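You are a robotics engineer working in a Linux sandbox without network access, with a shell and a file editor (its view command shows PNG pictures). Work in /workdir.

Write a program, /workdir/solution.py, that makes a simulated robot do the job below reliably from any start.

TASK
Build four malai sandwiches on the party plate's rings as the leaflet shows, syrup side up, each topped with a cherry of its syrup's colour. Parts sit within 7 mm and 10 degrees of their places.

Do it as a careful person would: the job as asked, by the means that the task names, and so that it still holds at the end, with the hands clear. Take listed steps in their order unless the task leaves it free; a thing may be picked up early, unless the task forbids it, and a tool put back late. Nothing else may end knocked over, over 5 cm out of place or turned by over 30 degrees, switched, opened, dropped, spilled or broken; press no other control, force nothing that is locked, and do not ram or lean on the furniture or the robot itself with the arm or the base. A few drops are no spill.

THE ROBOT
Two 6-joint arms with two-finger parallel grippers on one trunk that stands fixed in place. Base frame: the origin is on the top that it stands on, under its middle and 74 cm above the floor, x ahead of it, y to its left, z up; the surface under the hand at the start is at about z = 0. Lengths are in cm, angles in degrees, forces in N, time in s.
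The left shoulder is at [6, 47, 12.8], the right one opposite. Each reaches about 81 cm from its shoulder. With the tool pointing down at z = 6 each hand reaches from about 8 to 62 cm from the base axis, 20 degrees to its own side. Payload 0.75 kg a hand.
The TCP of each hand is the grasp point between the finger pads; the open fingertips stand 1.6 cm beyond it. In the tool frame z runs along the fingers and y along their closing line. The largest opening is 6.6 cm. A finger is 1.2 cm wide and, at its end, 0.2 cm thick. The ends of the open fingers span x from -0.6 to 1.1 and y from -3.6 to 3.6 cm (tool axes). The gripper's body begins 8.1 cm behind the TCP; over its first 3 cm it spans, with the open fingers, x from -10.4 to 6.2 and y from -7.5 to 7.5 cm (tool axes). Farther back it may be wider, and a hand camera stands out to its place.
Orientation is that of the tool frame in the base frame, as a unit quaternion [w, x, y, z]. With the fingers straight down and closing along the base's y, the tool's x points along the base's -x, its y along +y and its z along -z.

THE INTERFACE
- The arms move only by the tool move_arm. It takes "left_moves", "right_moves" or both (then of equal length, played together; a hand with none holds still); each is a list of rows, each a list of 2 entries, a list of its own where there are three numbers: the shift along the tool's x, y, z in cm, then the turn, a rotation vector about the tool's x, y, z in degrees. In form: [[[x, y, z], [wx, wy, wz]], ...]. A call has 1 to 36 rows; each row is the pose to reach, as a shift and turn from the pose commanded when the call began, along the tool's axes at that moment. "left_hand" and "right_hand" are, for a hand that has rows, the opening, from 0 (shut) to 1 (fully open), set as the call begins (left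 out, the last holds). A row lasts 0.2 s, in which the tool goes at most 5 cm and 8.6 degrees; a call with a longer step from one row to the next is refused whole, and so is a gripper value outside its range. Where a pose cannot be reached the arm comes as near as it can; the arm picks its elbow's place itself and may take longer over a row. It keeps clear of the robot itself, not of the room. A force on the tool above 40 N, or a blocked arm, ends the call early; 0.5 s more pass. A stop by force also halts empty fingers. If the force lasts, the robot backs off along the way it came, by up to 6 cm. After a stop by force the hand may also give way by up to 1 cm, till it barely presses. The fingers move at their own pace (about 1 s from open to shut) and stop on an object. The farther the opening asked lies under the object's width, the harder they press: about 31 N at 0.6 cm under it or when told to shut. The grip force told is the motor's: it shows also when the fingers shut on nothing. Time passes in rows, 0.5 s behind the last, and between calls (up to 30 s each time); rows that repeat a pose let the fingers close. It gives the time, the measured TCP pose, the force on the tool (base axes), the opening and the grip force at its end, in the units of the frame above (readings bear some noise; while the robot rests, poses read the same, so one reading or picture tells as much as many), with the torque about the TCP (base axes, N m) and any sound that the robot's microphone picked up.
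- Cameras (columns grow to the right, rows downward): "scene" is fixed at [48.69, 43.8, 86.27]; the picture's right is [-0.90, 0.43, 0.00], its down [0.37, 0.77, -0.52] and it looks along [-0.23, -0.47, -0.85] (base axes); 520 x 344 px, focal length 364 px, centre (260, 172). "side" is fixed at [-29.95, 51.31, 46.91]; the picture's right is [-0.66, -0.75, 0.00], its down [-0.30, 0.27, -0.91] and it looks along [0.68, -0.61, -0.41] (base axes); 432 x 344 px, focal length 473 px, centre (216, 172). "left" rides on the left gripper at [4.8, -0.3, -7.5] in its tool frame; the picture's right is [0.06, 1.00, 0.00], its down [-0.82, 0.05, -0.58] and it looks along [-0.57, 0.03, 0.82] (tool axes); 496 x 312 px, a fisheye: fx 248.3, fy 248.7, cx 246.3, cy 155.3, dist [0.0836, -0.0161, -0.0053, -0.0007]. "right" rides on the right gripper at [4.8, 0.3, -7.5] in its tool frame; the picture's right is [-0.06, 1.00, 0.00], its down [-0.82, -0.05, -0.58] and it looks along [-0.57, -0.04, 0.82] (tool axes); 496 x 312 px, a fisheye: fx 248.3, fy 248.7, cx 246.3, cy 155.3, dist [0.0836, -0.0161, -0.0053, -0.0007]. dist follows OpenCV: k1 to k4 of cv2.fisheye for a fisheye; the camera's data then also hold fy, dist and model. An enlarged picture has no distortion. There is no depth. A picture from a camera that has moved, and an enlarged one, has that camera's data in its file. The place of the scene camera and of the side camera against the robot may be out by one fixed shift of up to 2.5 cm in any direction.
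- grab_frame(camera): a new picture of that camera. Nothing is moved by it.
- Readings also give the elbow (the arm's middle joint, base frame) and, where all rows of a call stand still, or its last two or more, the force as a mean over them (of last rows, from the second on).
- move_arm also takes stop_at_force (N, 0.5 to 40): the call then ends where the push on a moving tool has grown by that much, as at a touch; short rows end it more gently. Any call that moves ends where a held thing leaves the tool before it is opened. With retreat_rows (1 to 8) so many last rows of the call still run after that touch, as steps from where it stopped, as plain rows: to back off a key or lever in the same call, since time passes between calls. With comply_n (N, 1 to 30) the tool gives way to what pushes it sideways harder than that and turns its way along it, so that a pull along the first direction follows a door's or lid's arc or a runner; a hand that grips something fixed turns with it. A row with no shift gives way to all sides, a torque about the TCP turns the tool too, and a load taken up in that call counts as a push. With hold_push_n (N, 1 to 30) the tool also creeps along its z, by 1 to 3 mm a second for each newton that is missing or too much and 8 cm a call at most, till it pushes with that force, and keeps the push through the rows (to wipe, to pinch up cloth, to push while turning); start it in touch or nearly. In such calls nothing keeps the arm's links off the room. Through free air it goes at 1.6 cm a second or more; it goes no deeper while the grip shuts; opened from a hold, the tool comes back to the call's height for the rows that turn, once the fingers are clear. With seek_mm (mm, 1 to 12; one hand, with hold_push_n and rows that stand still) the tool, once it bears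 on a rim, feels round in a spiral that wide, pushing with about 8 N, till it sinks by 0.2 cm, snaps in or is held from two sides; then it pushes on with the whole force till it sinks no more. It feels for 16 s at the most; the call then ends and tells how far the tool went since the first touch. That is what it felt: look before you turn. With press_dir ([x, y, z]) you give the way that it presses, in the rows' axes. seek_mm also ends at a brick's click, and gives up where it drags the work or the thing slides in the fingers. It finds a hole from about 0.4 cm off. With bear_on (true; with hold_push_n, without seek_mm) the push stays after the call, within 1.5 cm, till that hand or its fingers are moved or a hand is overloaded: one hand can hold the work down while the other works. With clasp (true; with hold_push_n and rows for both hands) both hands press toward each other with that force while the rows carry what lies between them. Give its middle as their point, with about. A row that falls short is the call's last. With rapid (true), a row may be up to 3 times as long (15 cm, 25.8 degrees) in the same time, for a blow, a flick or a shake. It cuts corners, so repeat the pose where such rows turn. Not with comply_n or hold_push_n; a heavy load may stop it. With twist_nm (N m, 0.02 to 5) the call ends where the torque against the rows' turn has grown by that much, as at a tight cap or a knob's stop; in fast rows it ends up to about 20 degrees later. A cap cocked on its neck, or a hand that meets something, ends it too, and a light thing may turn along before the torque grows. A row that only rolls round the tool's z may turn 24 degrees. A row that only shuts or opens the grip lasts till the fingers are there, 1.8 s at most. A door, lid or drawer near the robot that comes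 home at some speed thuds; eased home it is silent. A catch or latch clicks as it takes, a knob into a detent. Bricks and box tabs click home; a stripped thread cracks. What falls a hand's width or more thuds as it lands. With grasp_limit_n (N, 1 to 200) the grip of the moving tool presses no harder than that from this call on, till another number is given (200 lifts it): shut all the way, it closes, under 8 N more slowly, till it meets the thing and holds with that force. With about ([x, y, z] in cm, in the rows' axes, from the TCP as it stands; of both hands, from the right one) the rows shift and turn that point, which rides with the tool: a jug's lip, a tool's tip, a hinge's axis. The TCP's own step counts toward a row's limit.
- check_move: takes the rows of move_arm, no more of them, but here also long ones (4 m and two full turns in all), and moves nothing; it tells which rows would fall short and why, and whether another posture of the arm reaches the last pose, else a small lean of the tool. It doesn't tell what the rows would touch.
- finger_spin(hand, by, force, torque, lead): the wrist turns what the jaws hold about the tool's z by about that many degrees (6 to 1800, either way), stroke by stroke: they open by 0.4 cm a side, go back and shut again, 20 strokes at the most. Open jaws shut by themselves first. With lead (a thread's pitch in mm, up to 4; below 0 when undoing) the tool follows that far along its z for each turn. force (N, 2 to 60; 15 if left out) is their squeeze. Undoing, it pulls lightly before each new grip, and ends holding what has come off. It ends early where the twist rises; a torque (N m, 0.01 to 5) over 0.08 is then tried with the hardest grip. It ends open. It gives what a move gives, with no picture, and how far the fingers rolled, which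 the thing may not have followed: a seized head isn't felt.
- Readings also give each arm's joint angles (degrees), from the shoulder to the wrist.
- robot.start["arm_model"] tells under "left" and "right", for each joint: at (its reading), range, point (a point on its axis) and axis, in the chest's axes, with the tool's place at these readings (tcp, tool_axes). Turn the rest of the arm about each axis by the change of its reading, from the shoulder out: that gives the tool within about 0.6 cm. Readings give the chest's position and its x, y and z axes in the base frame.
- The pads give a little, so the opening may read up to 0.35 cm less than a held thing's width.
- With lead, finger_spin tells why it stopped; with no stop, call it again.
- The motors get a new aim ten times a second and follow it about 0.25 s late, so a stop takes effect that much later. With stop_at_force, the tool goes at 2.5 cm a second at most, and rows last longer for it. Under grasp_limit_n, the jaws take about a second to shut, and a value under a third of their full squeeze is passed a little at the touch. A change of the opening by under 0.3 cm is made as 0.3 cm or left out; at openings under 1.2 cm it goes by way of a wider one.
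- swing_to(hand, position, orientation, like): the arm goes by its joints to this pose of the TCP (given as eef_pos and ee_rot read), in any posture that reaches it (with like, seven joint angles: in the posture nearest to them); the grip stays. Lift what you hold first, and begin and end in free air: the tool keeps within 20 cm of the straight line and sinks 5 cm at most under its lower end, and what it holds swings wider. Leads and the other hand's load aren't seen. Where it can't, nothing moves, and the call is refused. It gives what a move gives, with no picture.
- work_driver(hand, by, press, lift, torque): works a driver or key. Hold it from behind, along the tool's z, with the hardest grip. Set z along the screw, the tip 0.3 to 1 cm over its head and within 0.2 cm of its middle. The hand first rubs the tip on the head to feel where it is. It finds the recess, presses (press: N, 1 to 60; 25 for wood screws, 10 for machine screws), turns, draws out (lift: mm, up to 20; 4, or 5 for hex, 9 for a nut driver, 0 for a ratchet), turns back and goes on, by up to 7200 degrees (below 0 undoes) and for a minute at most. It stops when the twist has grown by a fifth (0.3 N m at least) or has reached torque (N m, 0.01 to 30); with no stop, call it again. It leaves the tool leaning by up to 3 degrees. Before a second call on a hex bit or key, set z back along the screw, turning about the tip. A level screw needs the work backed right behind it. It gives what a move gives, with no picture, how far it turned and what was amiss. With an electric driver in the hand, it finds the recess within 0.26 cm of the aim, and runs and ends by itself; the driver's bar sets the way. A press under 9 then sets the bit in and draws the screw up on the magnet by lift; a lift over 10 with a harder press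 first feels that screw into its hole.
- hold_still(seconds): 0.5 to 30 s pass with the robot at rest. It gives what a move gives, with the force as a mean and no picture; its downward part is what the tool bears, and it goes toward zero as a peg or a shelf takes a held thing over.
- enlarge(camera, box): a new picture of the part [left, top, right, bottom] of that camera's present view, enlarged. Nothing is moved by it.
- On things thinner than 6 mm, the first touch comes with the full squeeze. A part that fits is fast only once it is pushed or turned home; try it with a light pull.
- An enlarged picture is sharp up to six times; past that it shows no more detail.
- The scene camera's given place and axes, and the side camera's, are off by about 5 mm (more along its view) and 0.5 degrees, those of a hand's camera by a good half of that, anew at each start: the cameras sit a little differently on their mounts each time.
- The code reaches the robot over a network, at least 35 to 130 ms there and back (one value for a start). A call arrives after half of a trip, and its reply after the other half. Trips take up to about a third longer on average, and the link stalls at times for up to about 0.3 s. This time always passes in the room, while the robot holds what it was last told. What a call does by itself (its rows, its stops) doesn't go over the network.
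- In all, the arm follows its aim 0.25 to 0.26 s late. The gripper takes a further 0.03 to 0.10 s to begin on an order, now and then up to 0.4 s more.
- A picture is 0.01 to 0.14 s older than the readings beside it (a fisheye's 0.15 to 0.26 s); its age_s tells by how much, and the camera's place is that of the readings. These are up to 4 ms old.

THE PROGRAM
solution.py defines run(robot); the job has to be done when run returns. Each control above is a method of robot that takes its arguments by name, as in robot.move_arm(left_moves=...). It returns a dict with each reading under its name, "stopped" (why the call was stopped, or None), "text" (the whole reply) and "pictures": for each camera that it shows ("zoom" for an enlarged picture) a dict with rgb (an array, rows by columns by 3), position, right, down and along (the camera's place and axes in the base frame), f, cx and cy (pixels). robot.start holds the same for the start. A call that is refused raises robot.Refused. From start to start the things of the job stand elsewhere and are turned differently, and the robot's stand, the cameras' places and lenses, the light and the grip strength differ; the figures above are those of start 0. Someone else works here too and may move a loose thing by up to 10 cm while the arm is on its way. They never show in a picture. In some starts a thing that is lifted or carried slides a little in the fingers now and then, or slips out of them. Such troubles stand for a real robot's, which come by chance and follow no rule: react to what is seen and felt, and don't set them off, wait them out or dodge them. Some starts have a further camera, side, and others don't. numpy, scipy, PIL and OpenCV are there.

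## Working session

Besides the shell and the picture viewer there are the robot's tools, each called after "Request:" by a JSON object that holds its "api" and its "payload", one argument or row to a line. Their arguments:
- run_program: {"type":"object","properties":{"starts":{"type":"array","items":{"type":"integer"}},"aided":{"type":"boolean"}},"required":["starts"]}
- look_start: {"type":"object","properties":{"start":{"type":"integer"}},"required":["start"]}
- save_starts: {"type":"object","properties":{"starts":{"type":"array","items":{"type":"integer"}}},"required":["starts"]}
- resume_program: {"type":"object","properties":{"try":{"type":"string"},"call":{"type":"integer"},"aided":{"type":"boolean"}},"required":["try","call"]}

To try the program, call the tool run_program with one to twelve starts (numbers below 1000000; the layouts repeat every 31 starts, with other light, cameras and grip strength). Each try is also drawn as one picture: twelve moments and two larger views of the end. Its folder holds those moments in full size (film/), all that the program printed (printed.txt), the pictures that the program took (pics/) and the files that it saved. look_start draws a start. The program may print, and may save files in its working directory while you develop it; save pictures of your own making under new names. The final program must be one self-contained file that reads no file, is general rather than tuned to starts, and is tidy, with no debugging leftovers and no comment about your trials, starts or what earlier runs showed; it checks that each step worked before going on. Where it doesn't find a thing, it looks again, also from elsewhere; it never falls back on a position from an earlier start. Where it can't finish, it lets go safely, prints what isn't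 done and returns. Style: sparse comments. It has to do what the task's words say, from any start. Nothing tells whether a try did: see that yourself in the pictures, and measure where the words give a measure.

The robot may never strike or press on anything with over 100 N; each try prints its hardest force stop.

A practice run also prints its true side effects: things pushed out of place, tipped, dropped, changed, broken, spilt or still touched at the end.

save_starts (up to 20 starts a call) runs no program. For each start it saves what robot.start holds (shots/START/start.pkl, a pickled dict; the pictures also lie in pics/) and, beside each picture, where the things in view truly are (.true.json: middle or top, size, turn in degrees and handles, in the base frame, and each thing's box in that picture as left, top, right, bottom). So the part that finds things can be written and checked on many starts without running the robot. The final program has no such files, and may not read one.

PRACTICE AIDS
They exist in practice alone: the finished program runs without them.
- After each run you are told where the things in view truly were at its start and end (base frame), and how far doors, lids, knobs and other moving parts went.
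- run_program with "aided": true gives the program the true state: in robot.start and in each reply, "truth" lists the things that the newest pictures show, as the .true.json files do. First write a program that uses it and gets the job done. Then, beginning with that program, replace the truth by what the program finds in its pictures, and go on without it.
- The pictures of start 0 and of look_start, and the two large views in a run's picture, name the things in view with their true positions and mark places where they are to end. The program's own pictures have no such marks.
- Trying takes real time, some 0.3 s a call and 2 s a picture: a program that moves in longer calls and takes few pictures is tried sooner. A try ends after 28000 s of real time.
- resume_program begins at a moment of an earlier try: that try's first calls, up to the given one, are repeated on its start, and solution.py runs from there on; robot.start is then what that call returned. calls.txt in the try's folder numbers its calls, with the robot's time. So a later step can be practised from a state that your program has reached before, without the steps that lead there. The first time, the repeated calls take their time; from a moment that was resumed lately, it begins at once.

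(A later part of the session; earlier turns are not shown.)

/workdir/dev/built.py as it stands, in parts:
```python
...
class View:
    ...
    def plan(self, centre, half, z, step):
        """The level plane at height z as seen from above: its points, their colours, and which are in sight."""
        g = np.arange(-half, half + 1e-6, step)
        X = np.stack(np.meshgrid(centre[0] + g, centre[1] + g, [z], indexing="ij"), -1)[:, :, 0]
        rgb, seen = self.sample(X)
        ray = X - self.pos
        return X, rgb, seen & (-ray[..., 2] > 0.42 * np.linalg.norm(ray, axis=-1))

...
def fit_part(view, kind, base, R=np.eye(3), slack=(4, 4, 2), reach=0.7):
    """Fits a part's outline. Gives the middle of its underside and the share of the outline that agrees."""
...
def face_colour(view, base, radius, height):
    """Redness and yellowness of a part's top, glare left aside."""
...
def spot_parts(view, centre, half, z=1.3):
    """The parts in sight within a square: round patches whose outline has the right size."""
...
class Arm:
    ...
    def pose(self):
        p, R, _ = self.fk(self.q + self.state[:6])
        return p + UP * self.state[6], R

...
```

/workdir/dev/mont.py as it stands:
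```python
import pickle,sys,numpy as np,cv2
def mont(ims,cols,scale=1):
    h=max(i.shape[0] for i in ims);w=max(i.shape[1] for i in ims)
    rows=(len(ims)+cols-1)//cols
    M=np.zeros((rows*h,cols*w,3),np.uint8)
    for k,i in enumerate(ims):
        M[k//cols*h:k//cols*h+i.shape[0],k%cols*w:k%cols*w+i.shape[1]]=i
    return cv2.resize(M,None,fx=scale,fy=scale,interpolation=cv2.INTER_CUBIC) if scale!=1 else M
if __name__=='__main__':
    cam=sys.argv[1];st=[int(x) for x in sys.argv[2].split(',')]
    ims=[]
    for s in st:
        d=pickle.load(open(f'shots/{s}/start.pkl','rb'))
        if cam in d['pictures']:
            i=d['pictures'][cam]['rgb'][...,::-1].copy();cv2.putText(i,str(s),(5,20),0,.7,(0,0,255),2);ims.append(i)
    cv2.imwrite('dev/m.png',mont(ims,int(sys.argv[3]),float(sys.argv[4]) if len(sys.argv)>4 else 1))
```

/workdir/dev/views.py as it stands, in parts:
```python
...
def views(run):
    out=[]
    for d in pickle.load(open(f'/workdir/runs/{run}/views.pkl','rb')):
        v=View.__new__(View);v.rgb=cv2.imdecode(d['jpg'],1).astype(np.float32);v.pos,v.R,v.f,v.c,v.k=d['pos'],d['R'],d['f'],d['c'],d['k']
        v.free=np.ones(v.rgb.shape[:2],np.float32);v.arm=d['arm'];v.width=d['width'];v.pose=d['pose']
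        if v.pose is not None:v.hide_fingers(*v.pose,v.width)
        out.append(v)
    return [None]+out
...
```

```bash
cd /workdir && cat src/c_parts.py src/d_arm.py
```

```text
def chroma(rgb):
    """Red against green, green against blue, and brightness, all as logarithms."""
    r, g, b = np.moveaxis(np.log(rgb + 10), -1, 0)
    return r - g, g - b, g


def tint(kind, rgb, top_edge):
    """A colour measure that is higher on this kind of part than round it. Bread's top is also brighter."""
    r, g, b = np.moveaxis(rgb, -1, 0)
    if kind.startswith("red"):
        return np.maximum(r - g, 0) + np.minimum(b - g, 0) / 2
    if kind.startswith("green"):
        return np.maximum(g - np.maximum(r, b), -5) + np.maximum(g - b, 0) / 2
    if kind == "cheese":
        return np.maximum(np.minimum(r, g) - b, 0)
    redness, yellowness, light = chroma(rgb)
    return 280 * (np.clip(yellowness + np.minimum(redness, 0), -0.1, 0.45) + 0.5 * top_edge * light)


def outline(view, kind, base, R):
    """Points of a part's silhouette, with the directions along and out of it."""
    a = np.arange(64) * np.pi / 32
    out = np.c_[np.cos(a), np.sin(a), 0 * a] @ R.T
    along = np.cross(R[:, 2], out)
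    rims = np.array([base + r * out + h * R[:, 2] for r, h in PROFILE[kind]])
    N = unit(np.cross(along, rims.mean(0) - view.pos))
    N *= np.sign((N * out).sum(1))[:, None]
    return rims[(unit(rims - view.pos) * N).sum(-1).argmax(0), np.arange(len(a))], along, out


def fit_part(view, kind, base, R=np.eye(3), slack=(4, 4, 2), reach=0.7):
    """Fits a part's outline. Gives the middle of its underside and the share of the outline that agrees."""
    start, pixels = base, view.f[0] / np.linalg.norm(base - view.pos)
    for share in (1, 0.6, 0.3, 0.2, 0.1):
        span = max(2, int(reach * share * pixels + 0.5))
        X, along, out = outline(view, kind, base, R)
        top_edge = np.clip(0.5 + 4 * (unit(X - view.pos) * out).sum(1), 0, 1)[:, None]
        N, found, strength = find_edges(view, X, along, out, span, lambda rgb, _: fall(tint(kind, rgb, top_edge)))
        weight = np.clip(strength / (np.percentile(strength, 40) + 3), 0, 1) ** 2 * (strength > 3)
        x, miss, _ = rigid_step(view, X, N, found, weight, base, (start - base, np.array(slack)), max(1.2, span / 3))
        base = base + x
    return base, np.mean((weight > 0.1) & (np.abs(miss) < np.clip(0.08 * pixels, 0.8, 1.8)))


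def face_colour(view, base, radius, height):
    """Redness and yellowness of a part's top, glare left aside."""
    _, rgb, seen = view.plan(base, 0.6 * radius, base[2] + height, radius / 10)
    if seen.mean() < 0.5:
        return None
    redness, yellowness, light = chroma(rgb[seen])
    strong = np.abs(redness) + yellowness >= np.median(np.abs(redness) + yellowness)
    return np.median(redness[strong]), np.median(yellowness[strong]), np.exp(np.median(light))


def name_colour(colour, small):
    redness, yellowness, light = colour
    if redness > 0.42 and yellowness < 0.75 * redness:
        return "red cherry" if small else "red"
    if redness < -0.17 and yellowness > 0.3:
        return "green cherry" if small else "green"
    if small or not -0.1 < redness < 0.36 or yellowness < 0.03 or light < 80:
        return None
    return "cheese" if yellowness > np.interp(light, [150, 210], [0.43, 0.31]) else "bread"


def crowding(view, part, headings):
    """How much stands where the fingertips would come down, judged by sharp edges round the part."""
    X, _, out = outline(view, part.kind, part.base, np.eye(3))
    gaps = np.arange(0.42, 1.6, 0.06)
    Y = X[:, None] + out[:, None] * gaps[:, None]
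    rgb, seen = view.sample(Y)
    image = cv2.GaussianBlur(view.rgb, (0, 0), 0.8) - cv2.GaussianBlur(view.rgb, (0, 0), 2.0)
    detail = np.abs(cv2.remap(image, view.project(Y).astype(np.float32), None, cv2.INTER_LINEAR)).max(-1)
    edge = seen * detail / (rgb.max(-1) + 40)
    near = (np.clip((edge - 0.018) / 0.03, 0, 1) * np.interp(gaps, [0.4, 1.0, 1.6], [1, 0.6, 0.05])).max(1)
    near = near + np.roll(near, len(near) // 2)
    off = wrap(headings[:, None] + np.pi / 2 - np.arctan2(out[:, 1], out[:, 0]))
    weight = np.exp(-(off * (RADIUS[part.kind] + 0.6) / 0.9) ** 2)
    return weight @ near / weight.sum(1)


class Part:
    """A part that lies somewhere: base is the middle of its underside, doubt how far its height may be out."""

    def __init__(self, kind, base, doubt, shaded):
        self.kind, self.base, self.doubt, self.shaded = kind, base, doubt, shaded
        self.failures, self.tried = 0, []


def spot_parts(view, centre, half, z=1.3):
    """The parts in sight within a square: round patches whose outline has the right size."""
    step = 0.25
    X, rgb, seen = view.plan(centre, half, z, step)
    redness, yellowness, light = chroma(cv2.GaussianBlur(rgb, (0, 0), 0.8))
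    warmth, light = np.maximum(redness, yellowness), np.where(seen, light, np.nan)
    ways = [np.array([np.cos(a), np.sin(a)]) for a in np.arange(12) * np.pi / 6]
    parts = []
    for radius, gap, shine, least in ((2.55, 0.85, 0.1, 0.02), (2.55, 0.5, 0.7, 0.01), (0.95, 0.85, 0.1, 0.15)):
        padded, n = np.pad(warmth + shine * light, 16, constant_values=np.nan), len(warmth)
        inner, outer = ([padded[i:i + n, j:j + n] for i, j in (16 + np.round(w * r / step).astype(int) for w in ways)]
                        for r in (0.62 * radius, radius + gap))
        drop = np.sort(np.array(inner) - np.array(outer), axis=0)
        score = np.nan_to_num(drop[1] + 0.3 * drop[6]) * (drop[1] > least) * ~np.isnan(drop[8])
        score = cv2.GaussianBlur(score.astype(np.float32), (0, 0), 1.2)
        peaks = np.argwhere((score >= cv2.dilate(score, np.ones((11, 11)))) & (score > least))
        for i, j in sorted(peaks, key=lambda ij: -score[tuple(ij)])[:24]:
            base = X[i, j] - UP * 0.9
            colour = face_colour(view, base, radius, 1.0)
            kind = colour and name_colour(colour, radius < 2)
            if not kind:
                continue
            base, agreement = fit_part(view, kind, base, slack=(4, 4, 4))
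            ray = base - view.pos
            doubt = 0.1 + 0.002 * (ray @ ray) / radius
            if agreement < 0.6 or not -0.5 - doubt < base[2] < z + 1.2 + doubt:
                continue
            if doubt > 0.45 and base[2] < 0.5 + doubt:
                base = base + ray * (0.4 - base[2]) / ray[2]
            colour = face_colour(view, base, radius, 1.0) or colour
            kind = name_colour(colour, radius < 2)
            if kind and all(dist(base, p.base) > (2 if p.kind.split()[0] == kind.split()[0] or radius > 2 else 0) for p in parts):
                parts.append(Part(kind, base, doubt, colour[2] < 190))
    return parts


class Blocked(Exception):
    """The arm did not get where it was sent."""


def tool_axes(heading, tilt):
    """Fingers down with a level closing line, leaning by tilt toward the heading."""
    return rotm(UP * heading) @ rotm([0, -tilt, 0]) @ np.diag([-1.0, 1.0, -1.0])


def skew(v):
    return np.cross(np.eye(3), v)


class Arm:
    """One arm with its camera. Poses are true ones: the joints' zero errors are learnt from views of the plate."""

    JOINTS = [0, 1, 3, 4, 5, 6]

    def __init__(self, robot, name):
        self.robot, self.name = robot, name
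        start = robot.start
        model, chest = start["arm_model"][name], np.array(start["chest position"])
        self.q0 = np.radians(model["at"])[self.JOINTS]
        self.limits = np.radians(model["range"])[self.JOINTS]
        self.points = np.array(model["point"])[self.JOINTS] + chest
        self.axes = unit(np.array(model["axis"])[self.JOINTS])
        self.p0, self.R0 = np.array(model["tcp"]) + chest, from_axes(*model["tool_axes"])
        self.shoulder = self.points[1]
        self.side = np.sign(self.shoulder[1])
        # Filter state: six joint offsets, a height offset, and the plate's x, y and yaw.
        self.state = np.zeros(10)
        self.cov = np.diag(np.r_[np.radians([1.2, 0.7, 0.7, 2.5, 1.5, 2.5]), 0.2, 50, 50, 1] ** 2)
        self.read(start)
        self.q_sent = self.q
        self.trim = np.zeros((2, 6))
        camera = View(start["pictures"][name])
        p, R, _ = self.fk(self.q)
        self.cam_pos, self.cam_R = (camera.pos - p) @ R, R.T @ camera.R
        self.cam_shifts = []

    def fk(self, q):
        R, t, axes, points = np.eye(3), np.zeros(3), [], []
        for axis, point, M in zip(self.axes, self.points, rotm(self.axes * (q - self.q0)[:, None])):
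            axes.append(R @ axis)
            points.append(R @ point + t)
            t, R = t + R @ (point - M @ point), R @ M
        p = R @ self.p0 + t
        return p, R @ self.R0, np.vstack([np.cross(axes, p - np.array(points)).T, np.array(axes).T])

    def ik(self, p, R, q):
        for _ in range(40):
            a, B, J = self.fk(q)
            miss = np.r_[p - a, rotv(R @ B.T)]
            if np.abs(miss).max() < 1e-4:
                break
            step = np.linalg.solve(J.T @ J + 1e-5 * np.eye(6), J.T @ miss)
            q = q + step * min(1, 0.3 / np.abs(step).max())
        return q

    def read(self, reply):
        self.width = reply[self.name + "_grip_width"]
        self.reply = reply  #D
        self.q = self.ik(np.array(reply[self.name + "_eef_pos"]), from_quat(reply[self.name + "_ee_rot"]),
                         np.radians(reply[self.name + "_joint angles"])[self.JOINTS])

    def pose(self):
        p, R, _ = self.fk(self.q + self.state[:6])
        return p + UP * self.state[6], R

    def joints_for(self, p, R, near):
        return self.ik(p - UP * self.state[6], R, near + self.state[:6]) - self.state[:6]

    def aim_camera(self, view):
        p, R = self.pose()
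        shift = np.median(self.cam_shifts, 0) if self.cam_shifts else 0
        view.pos, view.R = p + R @ (self.cam_pos + shift), R @ self.cam_R

    def look(self):
        view = View(self.robot.grab_frame(camera=self.name)["pictures"][self.name])
        if len(self.cam_shifts) < 5 and self.width > FULL_OPEN - 0.1:
            view.pos, view.R = self.cam_pos, self.cam_R
            shift, agreement = camera_shift(view)
            if agreement > 0.7:
                self.cam_shifts.append(shift)
        self.aim_camera(view)
        view.hide_fingers(*self.pose(), self.width)
        keep(self, view)  #D
        return view

    def learn(self, centre, axes, info):
        """Kalman update from a plate fit: the plate lies level on the table."""
        p, _, J = self.fk(self.q + self.state[:6])
        if self.cov[7, 7] > 100:
            self.state[7:] = *centre[:2], rotv(axes)[2]
            self.update(J[:2] @ np.eye(6, 10), -J[:2] @ self.state[:6], 0.4 ** 2 * np.eye(2), keep=True)
        lever = np.block([[np.eye(3), -skew(centre - p)], [np.zeros((3, 3)), np.eye(3)]])
        H = np.c_[lever @ J, np.eye(6)[:, 2], -np.eye(6)[:, [0, 1, 5]]]
        miss = np.r_[np.r_[self.state[7:9], 0] - centre, rotv(rotm(UP * self.state[9]) @ axes.T)]
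        noise = np.linalg.inv(info + 1e-3 * np.eye(6)) + (lever * np.repeat([0.1, 0.004], 3) ** 2) @ lever.T
        if miss @ np.linalg.solve(H @ self.cov @ H.T + noise, miss) > 25:
            self.cov[7:, 7:] += np.diag([25, 25, 0.1])
        self.update(H, miss, noise)

    def update(self, H, miss, noise, keep=False):
        gain = self.cov @ H.T @ np.linalg.inv(H @ self.cov @ H.T + noise)
        if not keep:
            self.state = self.state + gain @ miss
        self.cov = self.cov - gain @ H @ self.cov

    def bearing(self, p):
        return np.arctan2(p[1] - self.shoulder[1], p[0] - self.shoulder[0])

    def strain(self, p, heading, tilt):
        """How awkward poses are: stretched out, elbow swung past the base, or wrist twisted."""
        hand, upper, fore = (np.linalg.norm(a - b) for a, b in ((self.p0, self.points[4]), self.points[1:3], self.points[[2, 4]]))
        tool = np.array([np.sin(tilt) * np.cos(heading), np.sin(tilt) * np.sin(heading), -np.cos(tilt) + 0 * heading])
        x, y, z = (p[i] - self.shoulder[i] - hand * tool[i] for i in range(3))
        r, d = np.hypot(x, y), np.sqrt(x * x + y * y + z * z)
        bend = np.degrees(np.arccos(np.clip((d * d - upper ** 2 - fore ** 2) / (2 * upper * fore), -1, 1)))
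        lift = np.arctan2(z, r) + np.arccos(np.clip((d * d + upper ** 2 - fore ** 2) / (2 * upper * d), -1, 1))
        back = upper * np.cos(lift + 0.2) * y / r * self.side
        slope = lift - np.radians(bend)
        pitch = np.degrees(np.arccos(np.cos(slope) * (x * tool[0] + y * tool[1]) / r + np.sin(slope) * tool[2]))
        twist = np.degrees(np.abs(wrap(heading - np.arctan2(y, x))))
        cost = (twist / 70) ** 2 + sum(np.maximum(e, 0) ** 2 for e in ((38 - bend) / 10, (back - 8) / 2, (32 - pitch) / 8, (pitch - 108) / 6))
        return np.where((bend < 20) | (back > 13.5) | (pitch > 120) | (twist > 115), np.inf, cost)

    def dead_band(self, q):
        """How far each joint's command must lead it to move it down or up, against friction and weight."""
        r = dist(self.fk(q)[0], self.shoulder)
        band = np.radians([[-0.2, -0.35 - 0.043 * r, -0.9, -0.12, -0.3, -0.3], [0.2, 0.95 - 0.024 * r, 0.15, 0.12, 0.3, 0.3]])
        return np.sort(band + self.trim, axis=0)

    def row_to(self, q):
        (p0, R0, _), (p, R, _) = self.fk(self.q_sent), self.fk(q)
        return [((p - p0) @ R0).tolist(), np.degrees(rotv(R0.T @ R)).tolist()]

    def path(self, p, heading, tilt, pace):
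        """Joint angles along an eased straight line that keeps its distance from the arm's own base."""
        p0, R0 = self.pose()
        heading0 = self.bearing(p0) + wrap(np.arctan2(-R0[0, 1], R0[1, 1]) - self.bearing(p0))
        heading = self.bearing(p) + wrap(heading - self.bearing(p))
        tilt0 = np.arcsin(-R0[2, 0])
        rest = rotv(tool_axes(heading0, tilt0).T @ R0)
        turn = np.degrees(np.hypot(heading - heading0, tilt - tilt0))
        n = int(np.clip(np.ceil(max(np.linalg.norm(p - p0) / pace, turn / 3.5)), 3, 34))
        q, path = self.q, []
        for u in (1 - np.cos(np.linspace(0, np.pi, n + 1)[1:])) / 2:
            at = p0 + (p - p0) * u
            least = min(28, (1 - u) * dist(p0, self.shoulder) + u * dist(p, self.shoulder))
            at[:2] += unit((at - self.shoulder)[:2]) * max(0, least - dist(at, self.shoulder))
            R = tool_axes(heading0 + (heading - heading0) * u, tilt0 + (tilt - tilt0) * u) @ rotm(rest * (1 - u))
            q = self.joints_for(at, R, q)
            path.append(q)
        return path

    def can_reach(self, points, heading, tilt):
        path = self.path(points[0], heading, tilt, 5)[-1:]
        for p in points[1:]:
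            path.append(self.joints_for(p, tool_axes(heading, tilt), path[-1]))
        reply = self.robot.check_move(**{self.name + "_moves": [self.row_to(q) for q in path]})
        return not any("fall short" in key for key in reply)

    def follow(self, aims, opening):
        """Commands these joint angles in turn, in steps and calls as short as the robot wants them."""
        steps, last = [], self.q_sent
        for q in aims:
            (p0, R0, _), (p, R, _) = self.fk(last), self.fk(q)
            steps += list(np.linspace(last, q, 2 + int(max(np.linalg.norm(p - p0) / 4.5, np.linalg.norm(rotv(R0.T @ R)) / 0.135)))[1:])
            last = q
        for i in range(0, len(steps), 36):
            order = {self.name + "_moves": [self.row_to(q) for q in steps[i:i + 36]], "grasp_limit_n": GRIP_FORCE}
            if opening is not None:
                order[self.name + "_hand"] = min(1.0, opening / FULL_OPEN)
            reply = self.robot.move_arm(**order)
            self.read(reply)
            self.q_sent = steps[i:i + 36][-1]
            if reply["stopped"] or any("short" in key for key in reply):
                self.q_sent = self.q
                log("   !!", reply["text"][:420])  #D
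                raise Blocked(reply["stopped"] or "out of reach")

    def go(self, p, heading, tilt, opening=None, pace=1.6, touch=False):
        """Moves to a pose and gives what is left of the way. With touch, something may stop the hand short."""
        for _ in range(3):
            start, last, lead, aims = self.q, self.q, self.q_sent - self.q, []
            for q in self.path(p, heading, tilt, pace):
                lead, last = np.clip(lead + 30 * (q - last), *self.dead_band(q)), q
                aims.append(q + lead)
            self.follow(aims + aims[-1:], opening)
            left = p - self.pose()[0]
            if np.linalg.norm(left) > 0.25: log("   go", self.name, p, "left", left, "touch" * touch)  #D
            if touch:
                return left
            if np.linalg.norm(left) < 0.6:
                moved = np.abs(last - start) > 0.01
                self.trim[(last > start).astype(int), np.arange(6)] += 0.5 * moved * np.clip(last - self.q, -0.005, 0.005)
                return left
            self.q_sent = self.q_sent + self.q - last
        raise Blocked("the hand does not arrive")

    def grip(self, opening):
        for _ in range(4):
            before = self.width
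            self.follow([self.q_sent] * 2, opening)
            if abs(self.width - opening) < 0.25 or abs(self.width - before) < 0.06:
                break
```

```bash
cd /workdir && cat src/e_job.py
```

```text
TILTS = np.radians([-20, -12, -5, 3, 10, 15, 20, 25])
TURNS = np.radians(np.arange(-100, 101, 5))


def grasp_point(base, heading, tilt):
    """Where the TCP holds a part, with the fingertips just above what the part lies on."""
    R = tool_axes(heading, tilt)
    lowest = min((R @ [x, 0, TIP_Z])[2] for x in TIP_X)
    pad = R @ [0.3, 0, TIP_Z - 0.4]
    return base + [-pad[0], -pad[1], 0.15 - lowest]


def watch_point(base, heading, tilt):
    return grasp_point(base, heading, tilt) - 6.5 * tool_axes(heading, tilt)[:, 2]


def opening_for(kind):
    return 2 * RADIUS[kind] + (1.3 if "cherry" in kind else 0.9)


class Job:
    def __init__(self, robot):
        self.robot = robot
        self.arms = [Arm(robot, "left"), Arm(robot, "right")]
        self.busy = None
        self.plate = None
        self.plate_view = None
        self.stacks = [0] * 4
        self.loose = []
        self.fence = np.inf

    # Seeing

    def place_of(self, ring, layer):
        centre, R = self.plate
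        return centre + R @ [*RINGS[ring], LEVELS[layer]]

    def track_plate(self, arm, view):
        fit = self.plate and fit_plate(view, self.plate[0], self.plate[1], (12, 6, 3, 2))
        if not fit and (rough := spot_plate(view)):
            fit = fit_plate(view, *rough, (30, 20, 12, 6, 3, 2))
        if not fit:
            return
        centre, R, info = fit
        yaw = rotv(self.plate[1])[2] if self.plate else 0
        R = R @ rotm(UP * np.round((yaw - rotv(R)[2]) / (np.pi / 2)) * np.pi / 2)
        pos, axes = view.pos, view.R
        arm.learn(centre, R, info)
        arm.aim_camera(view)
        turn = view.R @ axes.T
        if self.plate is None or dist(pos, centre) < 18 or dist(self.plate[0], centre) > 2.5:
            self.plate, self.plate_view = (view.pos + turn @ (centre - pos), turn @ R), view

    def is_stacked(self, part):
        """Whether a sighting is one of the parts already in place."""
        for ring, n in enumerate(self.stacks if self.plate else []):
            for layer in range(n):
                reach = 1.5 + min(part.doubt, 1.5) + (2 if "cherry" in part.kind and layer == 0 and n < 3 else 0)
                if part.kind.split()[0] == LAYERS[layer][ring].split()[0] and dist(part.base, self.place_of(ring, layer)) < reach:
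                    return True
        return False

    def note(self, seen):
        """Enters a sighting in the list of loose parts and gives the entry."""
        if self.is_stacked(seen) or seen.base[0] > self.fence:
            return None
        pale = {"cheese", "bread"}
        for part in self.loose:
            if (part.kind == seen.kind or {part.kind, seen.kind} == pale) and dist(part.base, seen.base) < 2.4:
                if seen.shaded or (seen.kind == "cheese" and not part.shaded):
                    part.kind, part.shaded = seen.kind, seen.shaded
                if seen.doubt < max(1.3 * part.doubt, 0.6):
                    part.base, part.doubt = seen.base, seen.doubt
                return part
        self.loose.append(seen)
        return seen

    def see(self, arm, parts=True, height=1.3):
        """Takes a picture, follows the plate and gives the view with the loose parts in it."""
        view = arm.look()
        self.track_plate(arm, view)
        if not parts:
            return view, []
        p = arm.pose()[0]
        seen = spot_parts(view, p, min(32, 8 + 1.2 * p[2]), height)
        return view, [part for part in map(self.note, seen) if part]

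    # Moving

    def take_turn(self, arm):
        """Clears the other arm out of the way."""
        if self.busy not in (None, arm):
            self.park(self.busy)
        self.busy = arm

    def park(self, arm):
        self.travel(arm, np.array([26, 34 * arm.side, 14.0]), -0.3 * arm.side, 0, FULL_OPEN)
        self.busy = None

    def rise(self, arm, z, opening=None):
        p, R = arm.pose()
        if p[2] < z - 0.4:
            arm.go(np.r_[p[:2], z], np.arctan2(-R[0, 1], R[1, 1]), np.arcsin(-R[2, 0]), opening, pace=0.8)

    def travel(self, arm, p, heading, tilt, opening=None):
        self.rise(arm, 8)
        arm.go(p, heading, tilt, opening)

    def carry_height(self, start, end):
        """A height for a part's underside that clears the rims and the stacks along the way."""
        top = 2.0
        for ring, n in enumerate(self.stacks):
            if min(dist(p, self.place_of(ring, 0)) for p in np.linspace(start, end, 20)) < 8:
                top = max(top, LEVELS[n])
        return max(top, start[2], end[2]) + 1.5

    # Planning

    def costs(self, arm, base, above):
        """The cost of every tilt (rows) and heading (columns) for a grasp at this place and the way up from it."""
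        heading, tilt = np.meshgrid(arm.bearing(base) + TURNS, TILTS)
        cost = np.maximum(arm.strain(base + UP * 1.9, heading, tilt), arm.strain(base + UP * (1.9 + above), heading, tilt))
        nose = 10.4 * np.cos(tilt) - 8.1 * np.sin(tilt)
        front = base[0] + np.maximum(nose * np.cos(heading) + 3.5 * np.abs(np.sin(heading)), 7.5 * np.abs(np.sin(heading)))
        return cost + (np.maximum(front - self.fence - 2, 0) / 1.5) ** 2 + 0.3 * ((tilt - 0.2) / 0.25) ** 2

    def options(self, arm, part, target, extra=0):
        """(cost, heading at the part, heading at the target, tilt), cheapest first. One tilt keeps the part level."""
        take, put = self.costs(arm, part.base, 6) + extra, self.costs(arm, target, 3.5)
        total = take + put.min(1)[:, None] + dist(part.base, target) / 40 + 3 * part.failures
        order = np.unravel_index(np.argsort(total, axis=None)[:np.isfinite(total).sum()], total.shape)
        return [(total[i, j], arm.bearing(part.base) + TURNS[j], arm.bearing(target) + TURNS[put[i].argmin()], TILTS[i])
                for i, j in zip(*order)]

    def cheapest(self, parts, target):
        plans = [(found[0][0], arm, part) for arm in self.arms for part in parts if (found := self.options(arm, part, target))]
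        return min(plans, key=lambda plan: plan[0], default=(np.inf, None, None))

    def next_move(self, layer):
        """(arm, part, ring, whether it stays there) for the hardest open ring, or None if no part is known for one."""
        rings = [ring for ring in range(4) if self.stacks[ring] == layer]
        moves = []
        for ring in rings:
            kind, target = LAYERS[layer][ring], self.place_of(ring, layer)
            parts = [part for part in self.loose if part.kind == kind and part.failures < 4]
            cost, arm, part = self.cheapest(parts, target)
            move = (arm, part, ring, True)
            if cost > 6:
                # Out of one arm's reach: set it down on another open ring and take it anew from there.
                for stop in rings:
                    halt = self.place_of(stop, layer)
                    first = self.cheapest([part for part in parts if dist(part.base, halt) > 3], halt)
                    both = first[0] + self.cheapest([Part(kind, halt, 0, True)], target)[0] + 3
                    if stop != ring and both < cost and not self.obstacle(halt):
                        cost, move = both, (first[1], first[2], stop, False)
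            if np.isfinite(cost):
                in_the_way = self.obstacle(target)
                on_plate = dist(move[1].base, self.plate[0]) < 13
                if in_the_way in (None, move[1]):
                    moves.append((cost + 100 * on_plate, move))
        return max(moves, key=lambda m: m[0])[1] if moves else None

    def obstacle(self, target):
        return next((part for part in self.loose if dist(part.base, target) < RADIUS[part.kind] + 3.4), None)

    def first_allowed(self, arm, part, options):
        """The first option that doesn't bring the hand against the robot itself."""
        for option in options[:60]:
            _, heading, _, tilt = option
            if dist(part.base, arm.shoulder) > 26:
                return option
            nearer = 0.7 * unit((arm.shoulder - part.base) * [1, 1, 0])
            if arm.can_reach([f(part.base + nearer, heading, tilt) for f in (watch_point, grasp_point)], heading, tilt):
                return option
        raise Blocked("no grasp is in reach")

    # Picking and placing

    def find_again(self, arm, part):
        """Looks at a part from near. Gives the view and the part, or its like nearest by, or None."""
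        kind = part.kind
        view, seen = self.see(arm, height=part.base[2] + 0.9)
        if part not in seen:
            base, agreement = fit_part(view, part.kind, part.base, reach=1.0)
            if agreement > 0.6 and np.linalg.norm(base - part.base) < 1.5:
                part.base = base
                return view, part
            self.loose.remove(part)
        return view, min((p for p in seen if p.kind == kind), key=lambda p: dist(p.base, part.base), default=None)

    def pick(self, arm, part, target):
        """Takes a part up. Gives it, where its base is in the tool frame, and the heading and tilt to put it down."""
        _, heading, _, tilt = self.first_allowed(arm, part, self.options(arm, part, target))
        self.travel(arm, watch_point(part.base, heading, tilt), heading, tilt, FULL_OPEN)
        expected = part.base
        view, part = self.find_again(arm, part)
        log("  hover", arm.name, np.degrees([heading, tilt]), part and (part.kind, part.base))  #D
        if part is None or dist(part.base, expected) > 2.5:
            return None
        headings = arm.bearing(part.base) + TURNS
        extra = 12 * crowding(view, part, headings)
        for failed in part.tried:
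            extra = extra + 4 * np.exp(-(wrap(headings - failed, np.pi) / 0.25) ** 2)
        _, heading, put_heading, tilt = self.first_allowed(arm, part, self.options(arm, part, target, extra))
        part.failures += 1
        part.tried.append(heading)
        opening = opening_for(part.kind)
        above = UP * (HEIGHT[part.kind] + 1.2)
        for _ in range(4):
            aim = part.base
            arm.go(grasp_point(aim, heading, tilt) + above, heading, tilt, opening, pace=1.0)
            view, _ = self.see(arm, parts=False)
            base, agreement = fit_part(view, part.kind, aim)
            log("  low", np.degrees([heading, tilt]), "crowd %.2f" % (extra[np.abs(headings - heading).argmin()] / 12), base, base - aim, "%.2f" % agreement)  #D
            if agreement < 0.55:
                self.rise(arm, aim[2] + 8)
                self.find_again(arm, part)
                return None
            part.base = base
            if dist(grasp_point(base, heading, tilt), arm.pose()[0]) < 0.35:
                break
        left = arm.go(grasp_point(base, heading, tilt), heading, tilt, pace=0.6, touch=True)
        if left[2] < -0.35:
            return None
        arm.grip(0)
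        p, R = arm.pose()
        log("  grip", left, arm.width, arm.reply[arm.name + "_grip_force"])  #D
        if not -0.8 < arm.width - 2 * RADIUS[part.kind] < 0.4:
            arm.grip(opening)
            return None
        return part, ((base - p) @ R) * [1, 0, 1], put_heading, tilt

    def put(self, arm, part, hold, heading, tilt, ring, layer):
        """Carries the held part to a ring and lets it go there. False if it left the fingers on the way."""
        R = tool_axes(heading, tilt)
        height = self.carry_height(part.base, self.place_of(ring, layer))
        self.rise(arm, height - (R @ hold)[2])
        for step in range(4):
            target = self.place_of(ring, layer)
            arm.go(np.r_[target[:2], height] - R @ hold, heading, tilt)
            view, _ = self.see(arm, parts=False)
            p, axes = arm.pose()
            if arm.width < 2 * RADIUS[part.kind] - 0.9:
                return False
            base, agreement = fit_part(view, part.kind, p + axes @ hold, slack=(0.5, 0.5, 0.1), reach=0.6)
            log("  carry", np.degrees([heading]), "slid", (base - p) @ axes - hold, "%.2f" % agreement, "plate", self.plate_view is view, self.place_of(ring, layer) - target)  #D
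            if agreement > 0.45:
                hold = (base - p) @ axes
            if self.plate_view is view and dist(self.place_of(ring, layer), p + axes @ hold) < 0.5:
                break
            height = max(height - 1, target[2] + 1.8) if self.plate_view is view else height + 1.5
        left = arm.go(self.place_of(ring, layer) - R @ hold - UP * 0.05, heading, tilt, pace=0.5, touch=True)
        log("  down", left, arm.width)  #D
        arm.grip(opening_for(part.kind))
        return True

    def check(self, view, kind, ring, layer):
        """The part that lies at a place, as measured, or None."""
        target = self.place_of(ring, layer)
        base, agreement = fit_part(view, kind, target, self.plate[1], slack=(2, 2, 0.03))
        log("  check", kind, ring, base - target, "%.2f" % agreement, self.plate_view is view)  #D
        return base if agreement > 0.5 and abs(base[2] - target[2]) < 0.4 else None

    def transfer(self, arm, part, ring, layer, stays):
        self.take_turn(arm)
        held = self.pick(arm, part, self.place_of(ring, layer))
        if held is None:
            return
        part, hold, heading, tilt = held
        self.loose.remove(part)
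        if not self.put(arm, part, hold, heading, tilt, ring, layer):
            raise Blocked("the part left the fingers")
        arm.go(watch_point(self.place_of(ring, layer), heading, tilt), heading, tilt, pace=0.9)
        view, _ = self.see(arm, parts=False)
        base = self.check(view, part.kind, ring, layer)
        if base is None:
            self.see(arm, height=LEVELS[layer] + 0.9)
        elif stays and dist(base, self.place_of(ring, layer)) < (0.35 if part.failures < 3 else 0.6):
            self.stacks[ring] += 1
        else:
            part.base, part.doubt, part.tried = base, 0.2, []
            self.loose.append(part)

    def recover(self, arm):
        """After a stop or a slip: opens the fingers, goes up and looks what lies below."""
        arm.grip(FULL_OPEN)
        self.rise(arm, 11)
        for height in (1.3, 3.5):
            self.see(arm, height=height)

    # The whole job

    def survey(self, arm):
        self.take_turn(arm)
        for x, y, z, heading, tilt in ((34, 38, 20, 0, 0), (24, 38, 20, 0, -5), (18, 32, 18, -90, -15), (24, 22, 22, 0, -5), (34, 22, 20, 0, 0)):
            self.travel(arm, np.array([x, y * arm.side, z], float), np.radians(heading * arm.side), np.radians(tilt), FULL_OPEN)
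            self.see(arm)

    def calibrate(self, arm):
        self.take_turn(arm)
        centre = self.plate[0] * [1, 1, 0]
        toward = unit((centre - arm.shoulder) * [1, 1, 0])
        for back, z, turn, tilt in ((9, 12, 0.6, 0.25), (10, 14, 0, 0), (8, 10, -0.5, 0.25)):
            self.travel(arm, centre - toward * back + UP * z, arm.bearing(centre) + turn * arm.side, tilt)
            self.see(arm)
        log("calibrated", arm.name, np.degrees(arm.state[:6]), arm.state[6:], arm.cam_shifts[-1], len(arm.cam_shifts))  #D

    def run(self):
        for arm in self.arms:
            self.see(arm, parts=False)
            self.park(arm)
        for arm in self.arms[::-1]:
            self.survey(arm)
            self.calibrate(arm)
        self.fence = max([part.base[0] + 5 for part in self.loose if "cherry" not in part.kind] + [self.plate[0][0] + 14])
        self.loose = [part for part in self.loose if part.base[0] < self.fence]
        log("parts", [(p.kind, *p.base.round(1).tolist()) for p in self.loose], "plate", self.plate[0])  #D
        for layer in range(len(LAYERS)):
            for _ in range(24):
                if min(self.stacks) > layer:
                    break
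                move = self.next_move(layer)
                if move is None:
                    log("no move")  #D
                    for arm in self.arms:
                        self.survey(arm)
                    continue
                arm, part, ring, stays = move
                log("MOVE", arm.name, part.kind, part.base, "to", ring, stays)  #D
                try:
                    self.transfer(arm, part, ring, layer, stays)
                except Blocked as e:
                    log("blocked", e)  #D
                    self.recover(arm)
        self.park(self.busy)


def run(robot):
    Job(robot).run()
```

```bash
cd /workdir && ls runs/008_start0 && head -70 runs/008_start0/log.txt | cut -c1-900; cat runs/008_start0/printed.txt | head -30; cat dev/lib.py dev/views.py
```

```text
calls.txt
film
film.png
log.txt
pics
printed.txt
solution.py
views.pkl
[1]    go left [26. 34. 14.] left [-0.05  0.08 -0.52] 
[2]    go right [ 26. -34.  14.] left [-0.06 -0.03 -0.26] 
[2]    go right [ 34. -38.  20.] left [ 0.   -0.06 -0.51] 
[6]    go right [ 34. -22.  20.] left [-0.03  0.05 -0.35] 
[7]    go right [ 25.84 -15.87  12.  ] left [-0.28  0.02 -0.02] 
[10] calibrated right [ 1.12  0.21 -0.26 -2.66  1.41  0.21] [-0.07 30.71 -8.24 -0.04] [-0.18  0.17  0.34] 5
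[10]    go left [34. 38. 20.] left [-0.03 -0.16 -0.43] 
[11]    go left [24. 38. 20.] left [ 0.2  -0.04 -0.3 ] 
[12]    go left [18. 32. 18.] left [-0.06  0.16 -0.2 ] 
[13]    go left [24. 22. 22.] left [ 0.02 -0.05 -0.32] 
[14]    go left [34. 22. 20.] left [ 0.03 -0.01 -0.37] 
[15]    go left [27.12 -0.13 12.  ] left [-0.01  0.26 -0.53] 
[16]    go left [26.71  0.79 14.  ] left [ 0.08 -0.04 -0.29] 
[17]    go left [27.53 -1.04 10.  ] left [-0.05  0.23 -0.76] 
[17]    go left [27.53 -1.04 10.  ] left [ 0.04 -0.26  0.24] 
[18] calibrated left [ 1.63  0.36  0.16 -4.92  0.77 -2.32] [-0.05 30.98 -8.03 -0.05] [ 0.44  0.26 -0.63] 5
[18] parts [('cheese', 33.7, -42.9, 0.4), ('bread', 42.2, -34.2, 0.4), ('bread', 42.3, -42.6, 0.4), ('red cherry', 37.8, -27.3, 0.4), ('cheese', 23.8, -36.0, 0.4), ('cheese', 33.5, -34.2, 0.4), ('green cherry', 28.6, -27.4, 0.4), ('green', 33.8, 29.2, 0.4), ('red', 33.7, 20.6, 0.4), ('red cherry', 28.8, 13.4, 0.4), ('green cherry', 38.1, 13.5, 0.4), ('green', 25.3, 20.5, 0.4), ('red', 25.3, 29.1, 0.4), ('bread', 42.2, 29.1, 0.4), ('bread', 42.4, 20.3, 0.4)] plate [31.05 -7.93  0.01]
[18] MOVE left green [25.26 20.47  0.4 ] to 1 True
[18]    go left [22.44 21.44  8.28] left [-0.08 -0.19 -0.33] 
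[19]   hover left [-19.07  25.  ] ('green', array([25.34, 20.22,  0.29]))
[19]    go left [25.12 20.29  4.68] left [ 0.15 -0.25  0.3 ] 
[20]   low [-19.22  25.  ] crowd 0.00 [25.29 20.25  0.32] [-0.05  0.03  0.03] 0.92
[20]   grip [ 0.05 -0.02  0.02] 4.88 2.6
[20]    go left [24.92 20.26  5.41] left [ 0.17 -0.26  0.08] 
[20]    go left [ 35.33 -12.54   5.41] left [ 0.21 -0.12  0.32] 
[21]   carry [-63.8] slid [-0.19  0.02  0.38] 0.67 plate True [-0.12 -0.08  0.01]
[21]   down [ 0.02 -0.01  0.1 ] 4.91
[21]    go left [ 34.06 -10.27   8.39] left [ 0.07 -0.17  0.29] 
[22]   check green 1 [-0.19  0.37 -0.01] 0.91 True
[22] MOVE right green [ 35.18 -12.5    0.51] to 1 True
[22]    go right [ 34.51 -13.3    8.8 ] left [-0.09  0.01 -0.23] 
[23]   hover right [49.79 10.  ] ('green', array([ 34.99, -12.75,   0.46]))
[23]    go right [ 35.06 -12.7    4.74] left [-0.25  0.09 -0.24] 
[24]   low [29.78 10.  ] crowd 0.82 [ 34.99 -12.75   0.41] [ 0.   -0.01 -0.04] 0.94
[24]   grip [-0.03  0.07 -0.12] 4.8 3.3
[25]   carry [49.3] slid [-0.05  0.01  0.18] 0.47 plate True [ 0.02 -0.02  0.03]
[25]   down [-0.13  0.07 -0.16] 4.77
[26]   check green 1 [ 0.03 -0.19  0.  ] 0.88 True
[26] MOVE left red [33.83 20.16  0.4 ] to 3 True
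[26]    go left [32.99 22.35  8.48] left [ 0.21 -0.13  0.29] 
[27]   hover left [-69.01  20.  ] ('red', array([33.83, 20.41,  0.18]))
[27]    go left [33.78 20.53  4.55] left [ 0.03 -0.24  0.14] 
[28]   low [-68.74  20.  ] crowd 0.00 [33.84 20.38  0.2 ] [ 0.02 -0.02  0.02] 0.97
[28]   grip [ 0.02 -0.15  0.08] 4.73 3.7
[29]   carry [-71.68] slid [-0.08  0.06  0.17] 0.52 plate True [0.17 0.31 0.06]
[29]    go left [ 25.82 -12.13   2.52] left [ 0.18 -0.05  0.18] touch
[29]   down [ 0.18 -0.05  0.18] 4.73
[30]   check red 3 [-0.46  0.22 -0.01] 0.97 True
[30] MOVE left red [25.38 28.94  0.33] to 0 True
[31]   hover left [-43.03  10.  ] ('red', array([25.37, 28.99,  0.36]))
[32]   low [-42.97  10.  ] crowd 0.00 [25.35 28.94  0.35] [-0.02 -0.05 -0.01] 0.94
[32]   grip [-0.12 -0.02  0.  ] 4.88 2.9
[32]    go left [36.19 -3.72  5.28] left [0.11 0.07 0.23] 
[33]   carry [-59.27] slid [-0.07 -0.02  0.22] 0.59 plate True [-0.04  0.08 -0.12]
[33]    go left [36.12 -3.54  2.39] left [0.2  0.21 0.11] touch
[33]   down [0.2  0.21 0.11] 4.86
[33]    go left [35.56 -2.64  8.74] left [0.14 0.16 0.17] 
[34]   check red 0 [-0.21 -0.06  0.01] 0.94 True
[34] MOVE right red [ 25.79 -12.3    0.59] to 3 True
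[35]   hover right [60.33 10.  ] ('red', array([ 25.77, -12.43,   0.51]))
[36]   low [40.26 10.  ] crowd 0.78 [ 25.73 -12.4    0.46] [-0.05  0.04 -0.05] 0.94
[36]   grip [-0.18  0.06 -0.  ] 4.86 3.4
[37]   carry [59.43] slid [-0.11 -0.08  0.23] 0.52 plate True [ 0.05 -0.01  0.03]
[37]   down [-0.19  0.03 -0.09] 4.86
[38]   check red 3 [ 0.06 -0.13  0.01] 0.78 True
[38] MOVE left green [33.77 29.21  0.4 ] to 2 True
[38]    go right [ 26. -34.  14.] left [ 0.05 -0.22 -0.12] 
[38]    go left [32.89 29.77  8.69] left [0.06 0.13 0.26] 
[39]   hover left [-32.69  10.  ] ('green', array([33.88, 28.96,  0.17]))
[40]   low [-32.95  10.  ] crowd 0.01 [33.82 29.02  0.22] [-0.06  0.06  0.04] 0.94
tion.py", line 895, in run
    self.survey(arm)
    ~~~~~~~~~~~^^^^^
  File "solution.py", line 865, in survey
    self.travel(arm, np.array([x, y * arm.side, z], float), np.radians(heading * arm.side), np.radians(tilt), FULL_OPEN)
    ~~~~~~~~~~~^^^^^^^^^^^^^^^^^^^^^^^^^^^^^^^^^^^^^^^^^^^^^^^^^^^^^^^^^^^^^^^^^^^^^^^^^^^^^^^^^^^^^^^^^^^^^^^^^^^^^^^^^
  File "solution.py", line 676, in travel
    arm.go(p, heading, tilt, opening)
    ~~~~~~^^^^^^^^^^^^^^^^^^^^^^^^^^^
  File "solution.py", line 560, in go
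    raise Blocked("the hand does not arrive")
<run_path>.Blocked: the hand does not arrive

views 174 moves 9 blocked 0
import glob,sys
sys.path.insert(0,'/workdir/dev')
src=''.join(open(f).read() for f in sorted(glob.glob('/workdir/src/*.py')))
open('/workdir/dev/built.py','w').write(src)
from built import *
np.set_printoptions(precision=2,suppress=True,linewidth=220)
from lib import *
from mont import mont
import pickle
def views(run):
    out=[]
    for d in pickle.load(open(f'/workdir/runs/{run}/views.pkl','rb')):
        v=View.__new__(View);v.rgb=cv2.imdecode(d['jpg'],1).astype(np.float32);v.pos,v.R,v.f,v.c,v.k=d['pos'],d['R'],d['f'],d['c'],d['k']
        v.free=np.ones(v.rgb.shape[:2],np.float32);v.arm=d['arm'];v.width=d['width'];v.pose=d['pose']
        if v.pose is not None:v.hide_fingers(*v.pose,v.width)
        out.append(v)
    return [None]+out
if __name__=='__main__':
    V=views(sys.argv[1]);ims=[]
    for i in sys.argv[2].split(','):
        im=V[int(i)].rgb.astype(np.uint8)[...,::-1].copy();cv2.putText(im,i,(3,300),0,.6,(0,255,255),2);ims.append(im)
    cv2.imwrite('/workdir/dev/m.png',mont(ims,int(sys.argv[3]) if len(sys.argv)>3 else 3,float(sys.argv[4]) if len(sys.argv)>4 else 1))
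```

View /workdir/start0/pics/000_scene.png

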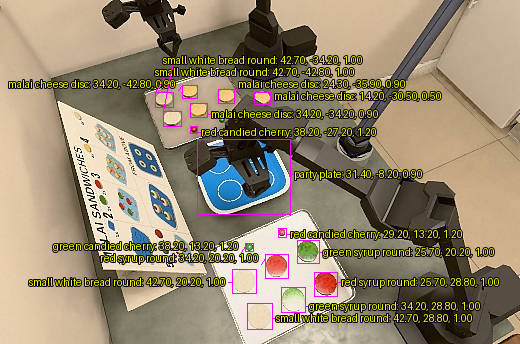

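```bash
cd /workdir && cat > dev/g1.py <<'EOF'
from views import *
V=views('008_start0')
for i in range(3,11):
    v=V[i];p=v.pose[0]
    ps=spot_parts(v,p,min(32,8+1.2*p[2]),1.3)
    print(i,p,[(q.kind,*q.base.round(1).tolist()) for q in ps])
v=V[5]
b=np.array([14.0,-30.5,0.])
print(face_colour(v,b,2.5,0.9))
for k in ('cheese','bread'):
    print(fit_part(v,k,b,slack=(4,4,4)))
X,rgb,seen=v.plan(b,8,1.3,0.05)
im=rgb.copy();im[~seen]*=0.5
cv2.imwrite('dev/m.png',np.hstack([cv2.resize(v.rgb,(510,321)),im])[...,::-1].astype(np.uint8))
EOF
python dev/g1.py
```

```text
3 [ 34.   -37.94  20.51] [('cheese', 33.9, -42.9, 0.4), ('bread', 42.2, -34.0, 0.4), ('bread', 42.4, -42.6, 0.4), ('red cherry', 37.5, -26.9, 0.4)]
4 [ 24.06 -37.99  20.22] [('cheese', 33.8, -42.9, 0.4), ('bread', 42.4, -42.8, 0.4), ('bread', 42.4, -34.2, 0.4)]
5 [ 18.08 -31.99  17.96] [('cheese', 23.8, -36.0, 0.4), ('bread', 33.6, -34.2, 0.4), ('bread', 42.3, -42.6, 0.4), ('bread', 42.2, -34.1, 0.4), ('bread', 33.7, -42.8, 0.4)]
6 [ 24.07 -22.06  22.23] [('cheese', 23.8, -36.0, 0.4), ('bread', 42.2, -34.1, 0.4), ('red cherry', 37.8, -27.2, 0.4), ('green cherry', 28.7, -27.2, 0.4)]
7 [ 34.03 -22.05  20.35] [('cheese', 33.7, -42.9, 0.4), ('cheese', 33.7, -34.3, 0.4), ('red cherry', 37.7, -27.2, 0.4), ('green cherry', 62.1, -20.5, 0.4)]
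8 [ 26.12 -15.88  12.02] [('bread', 33.5, -34.2, 0.4), ('bread', 42.2, -34.2, 0.4), ('red cherry', 37.9, -27.4, 0.4), ('green cherry', 28.6, -27.4, 0.4)]
9 [ 25.42 -16.7   14.1 ] [('red cherry', 37.8, -27.3, 0.4)]
10 [ 26.52 -15.08  10.19] []
(np.float32(0.15585661), np.float32(0.28518677), np.float32(229.4395))
(array([ 13.76, -30.84,   0.83]), np.float64(1.0))
(array([ 13.49, -30.59,  -1.35]), np.float64(1.0))
```

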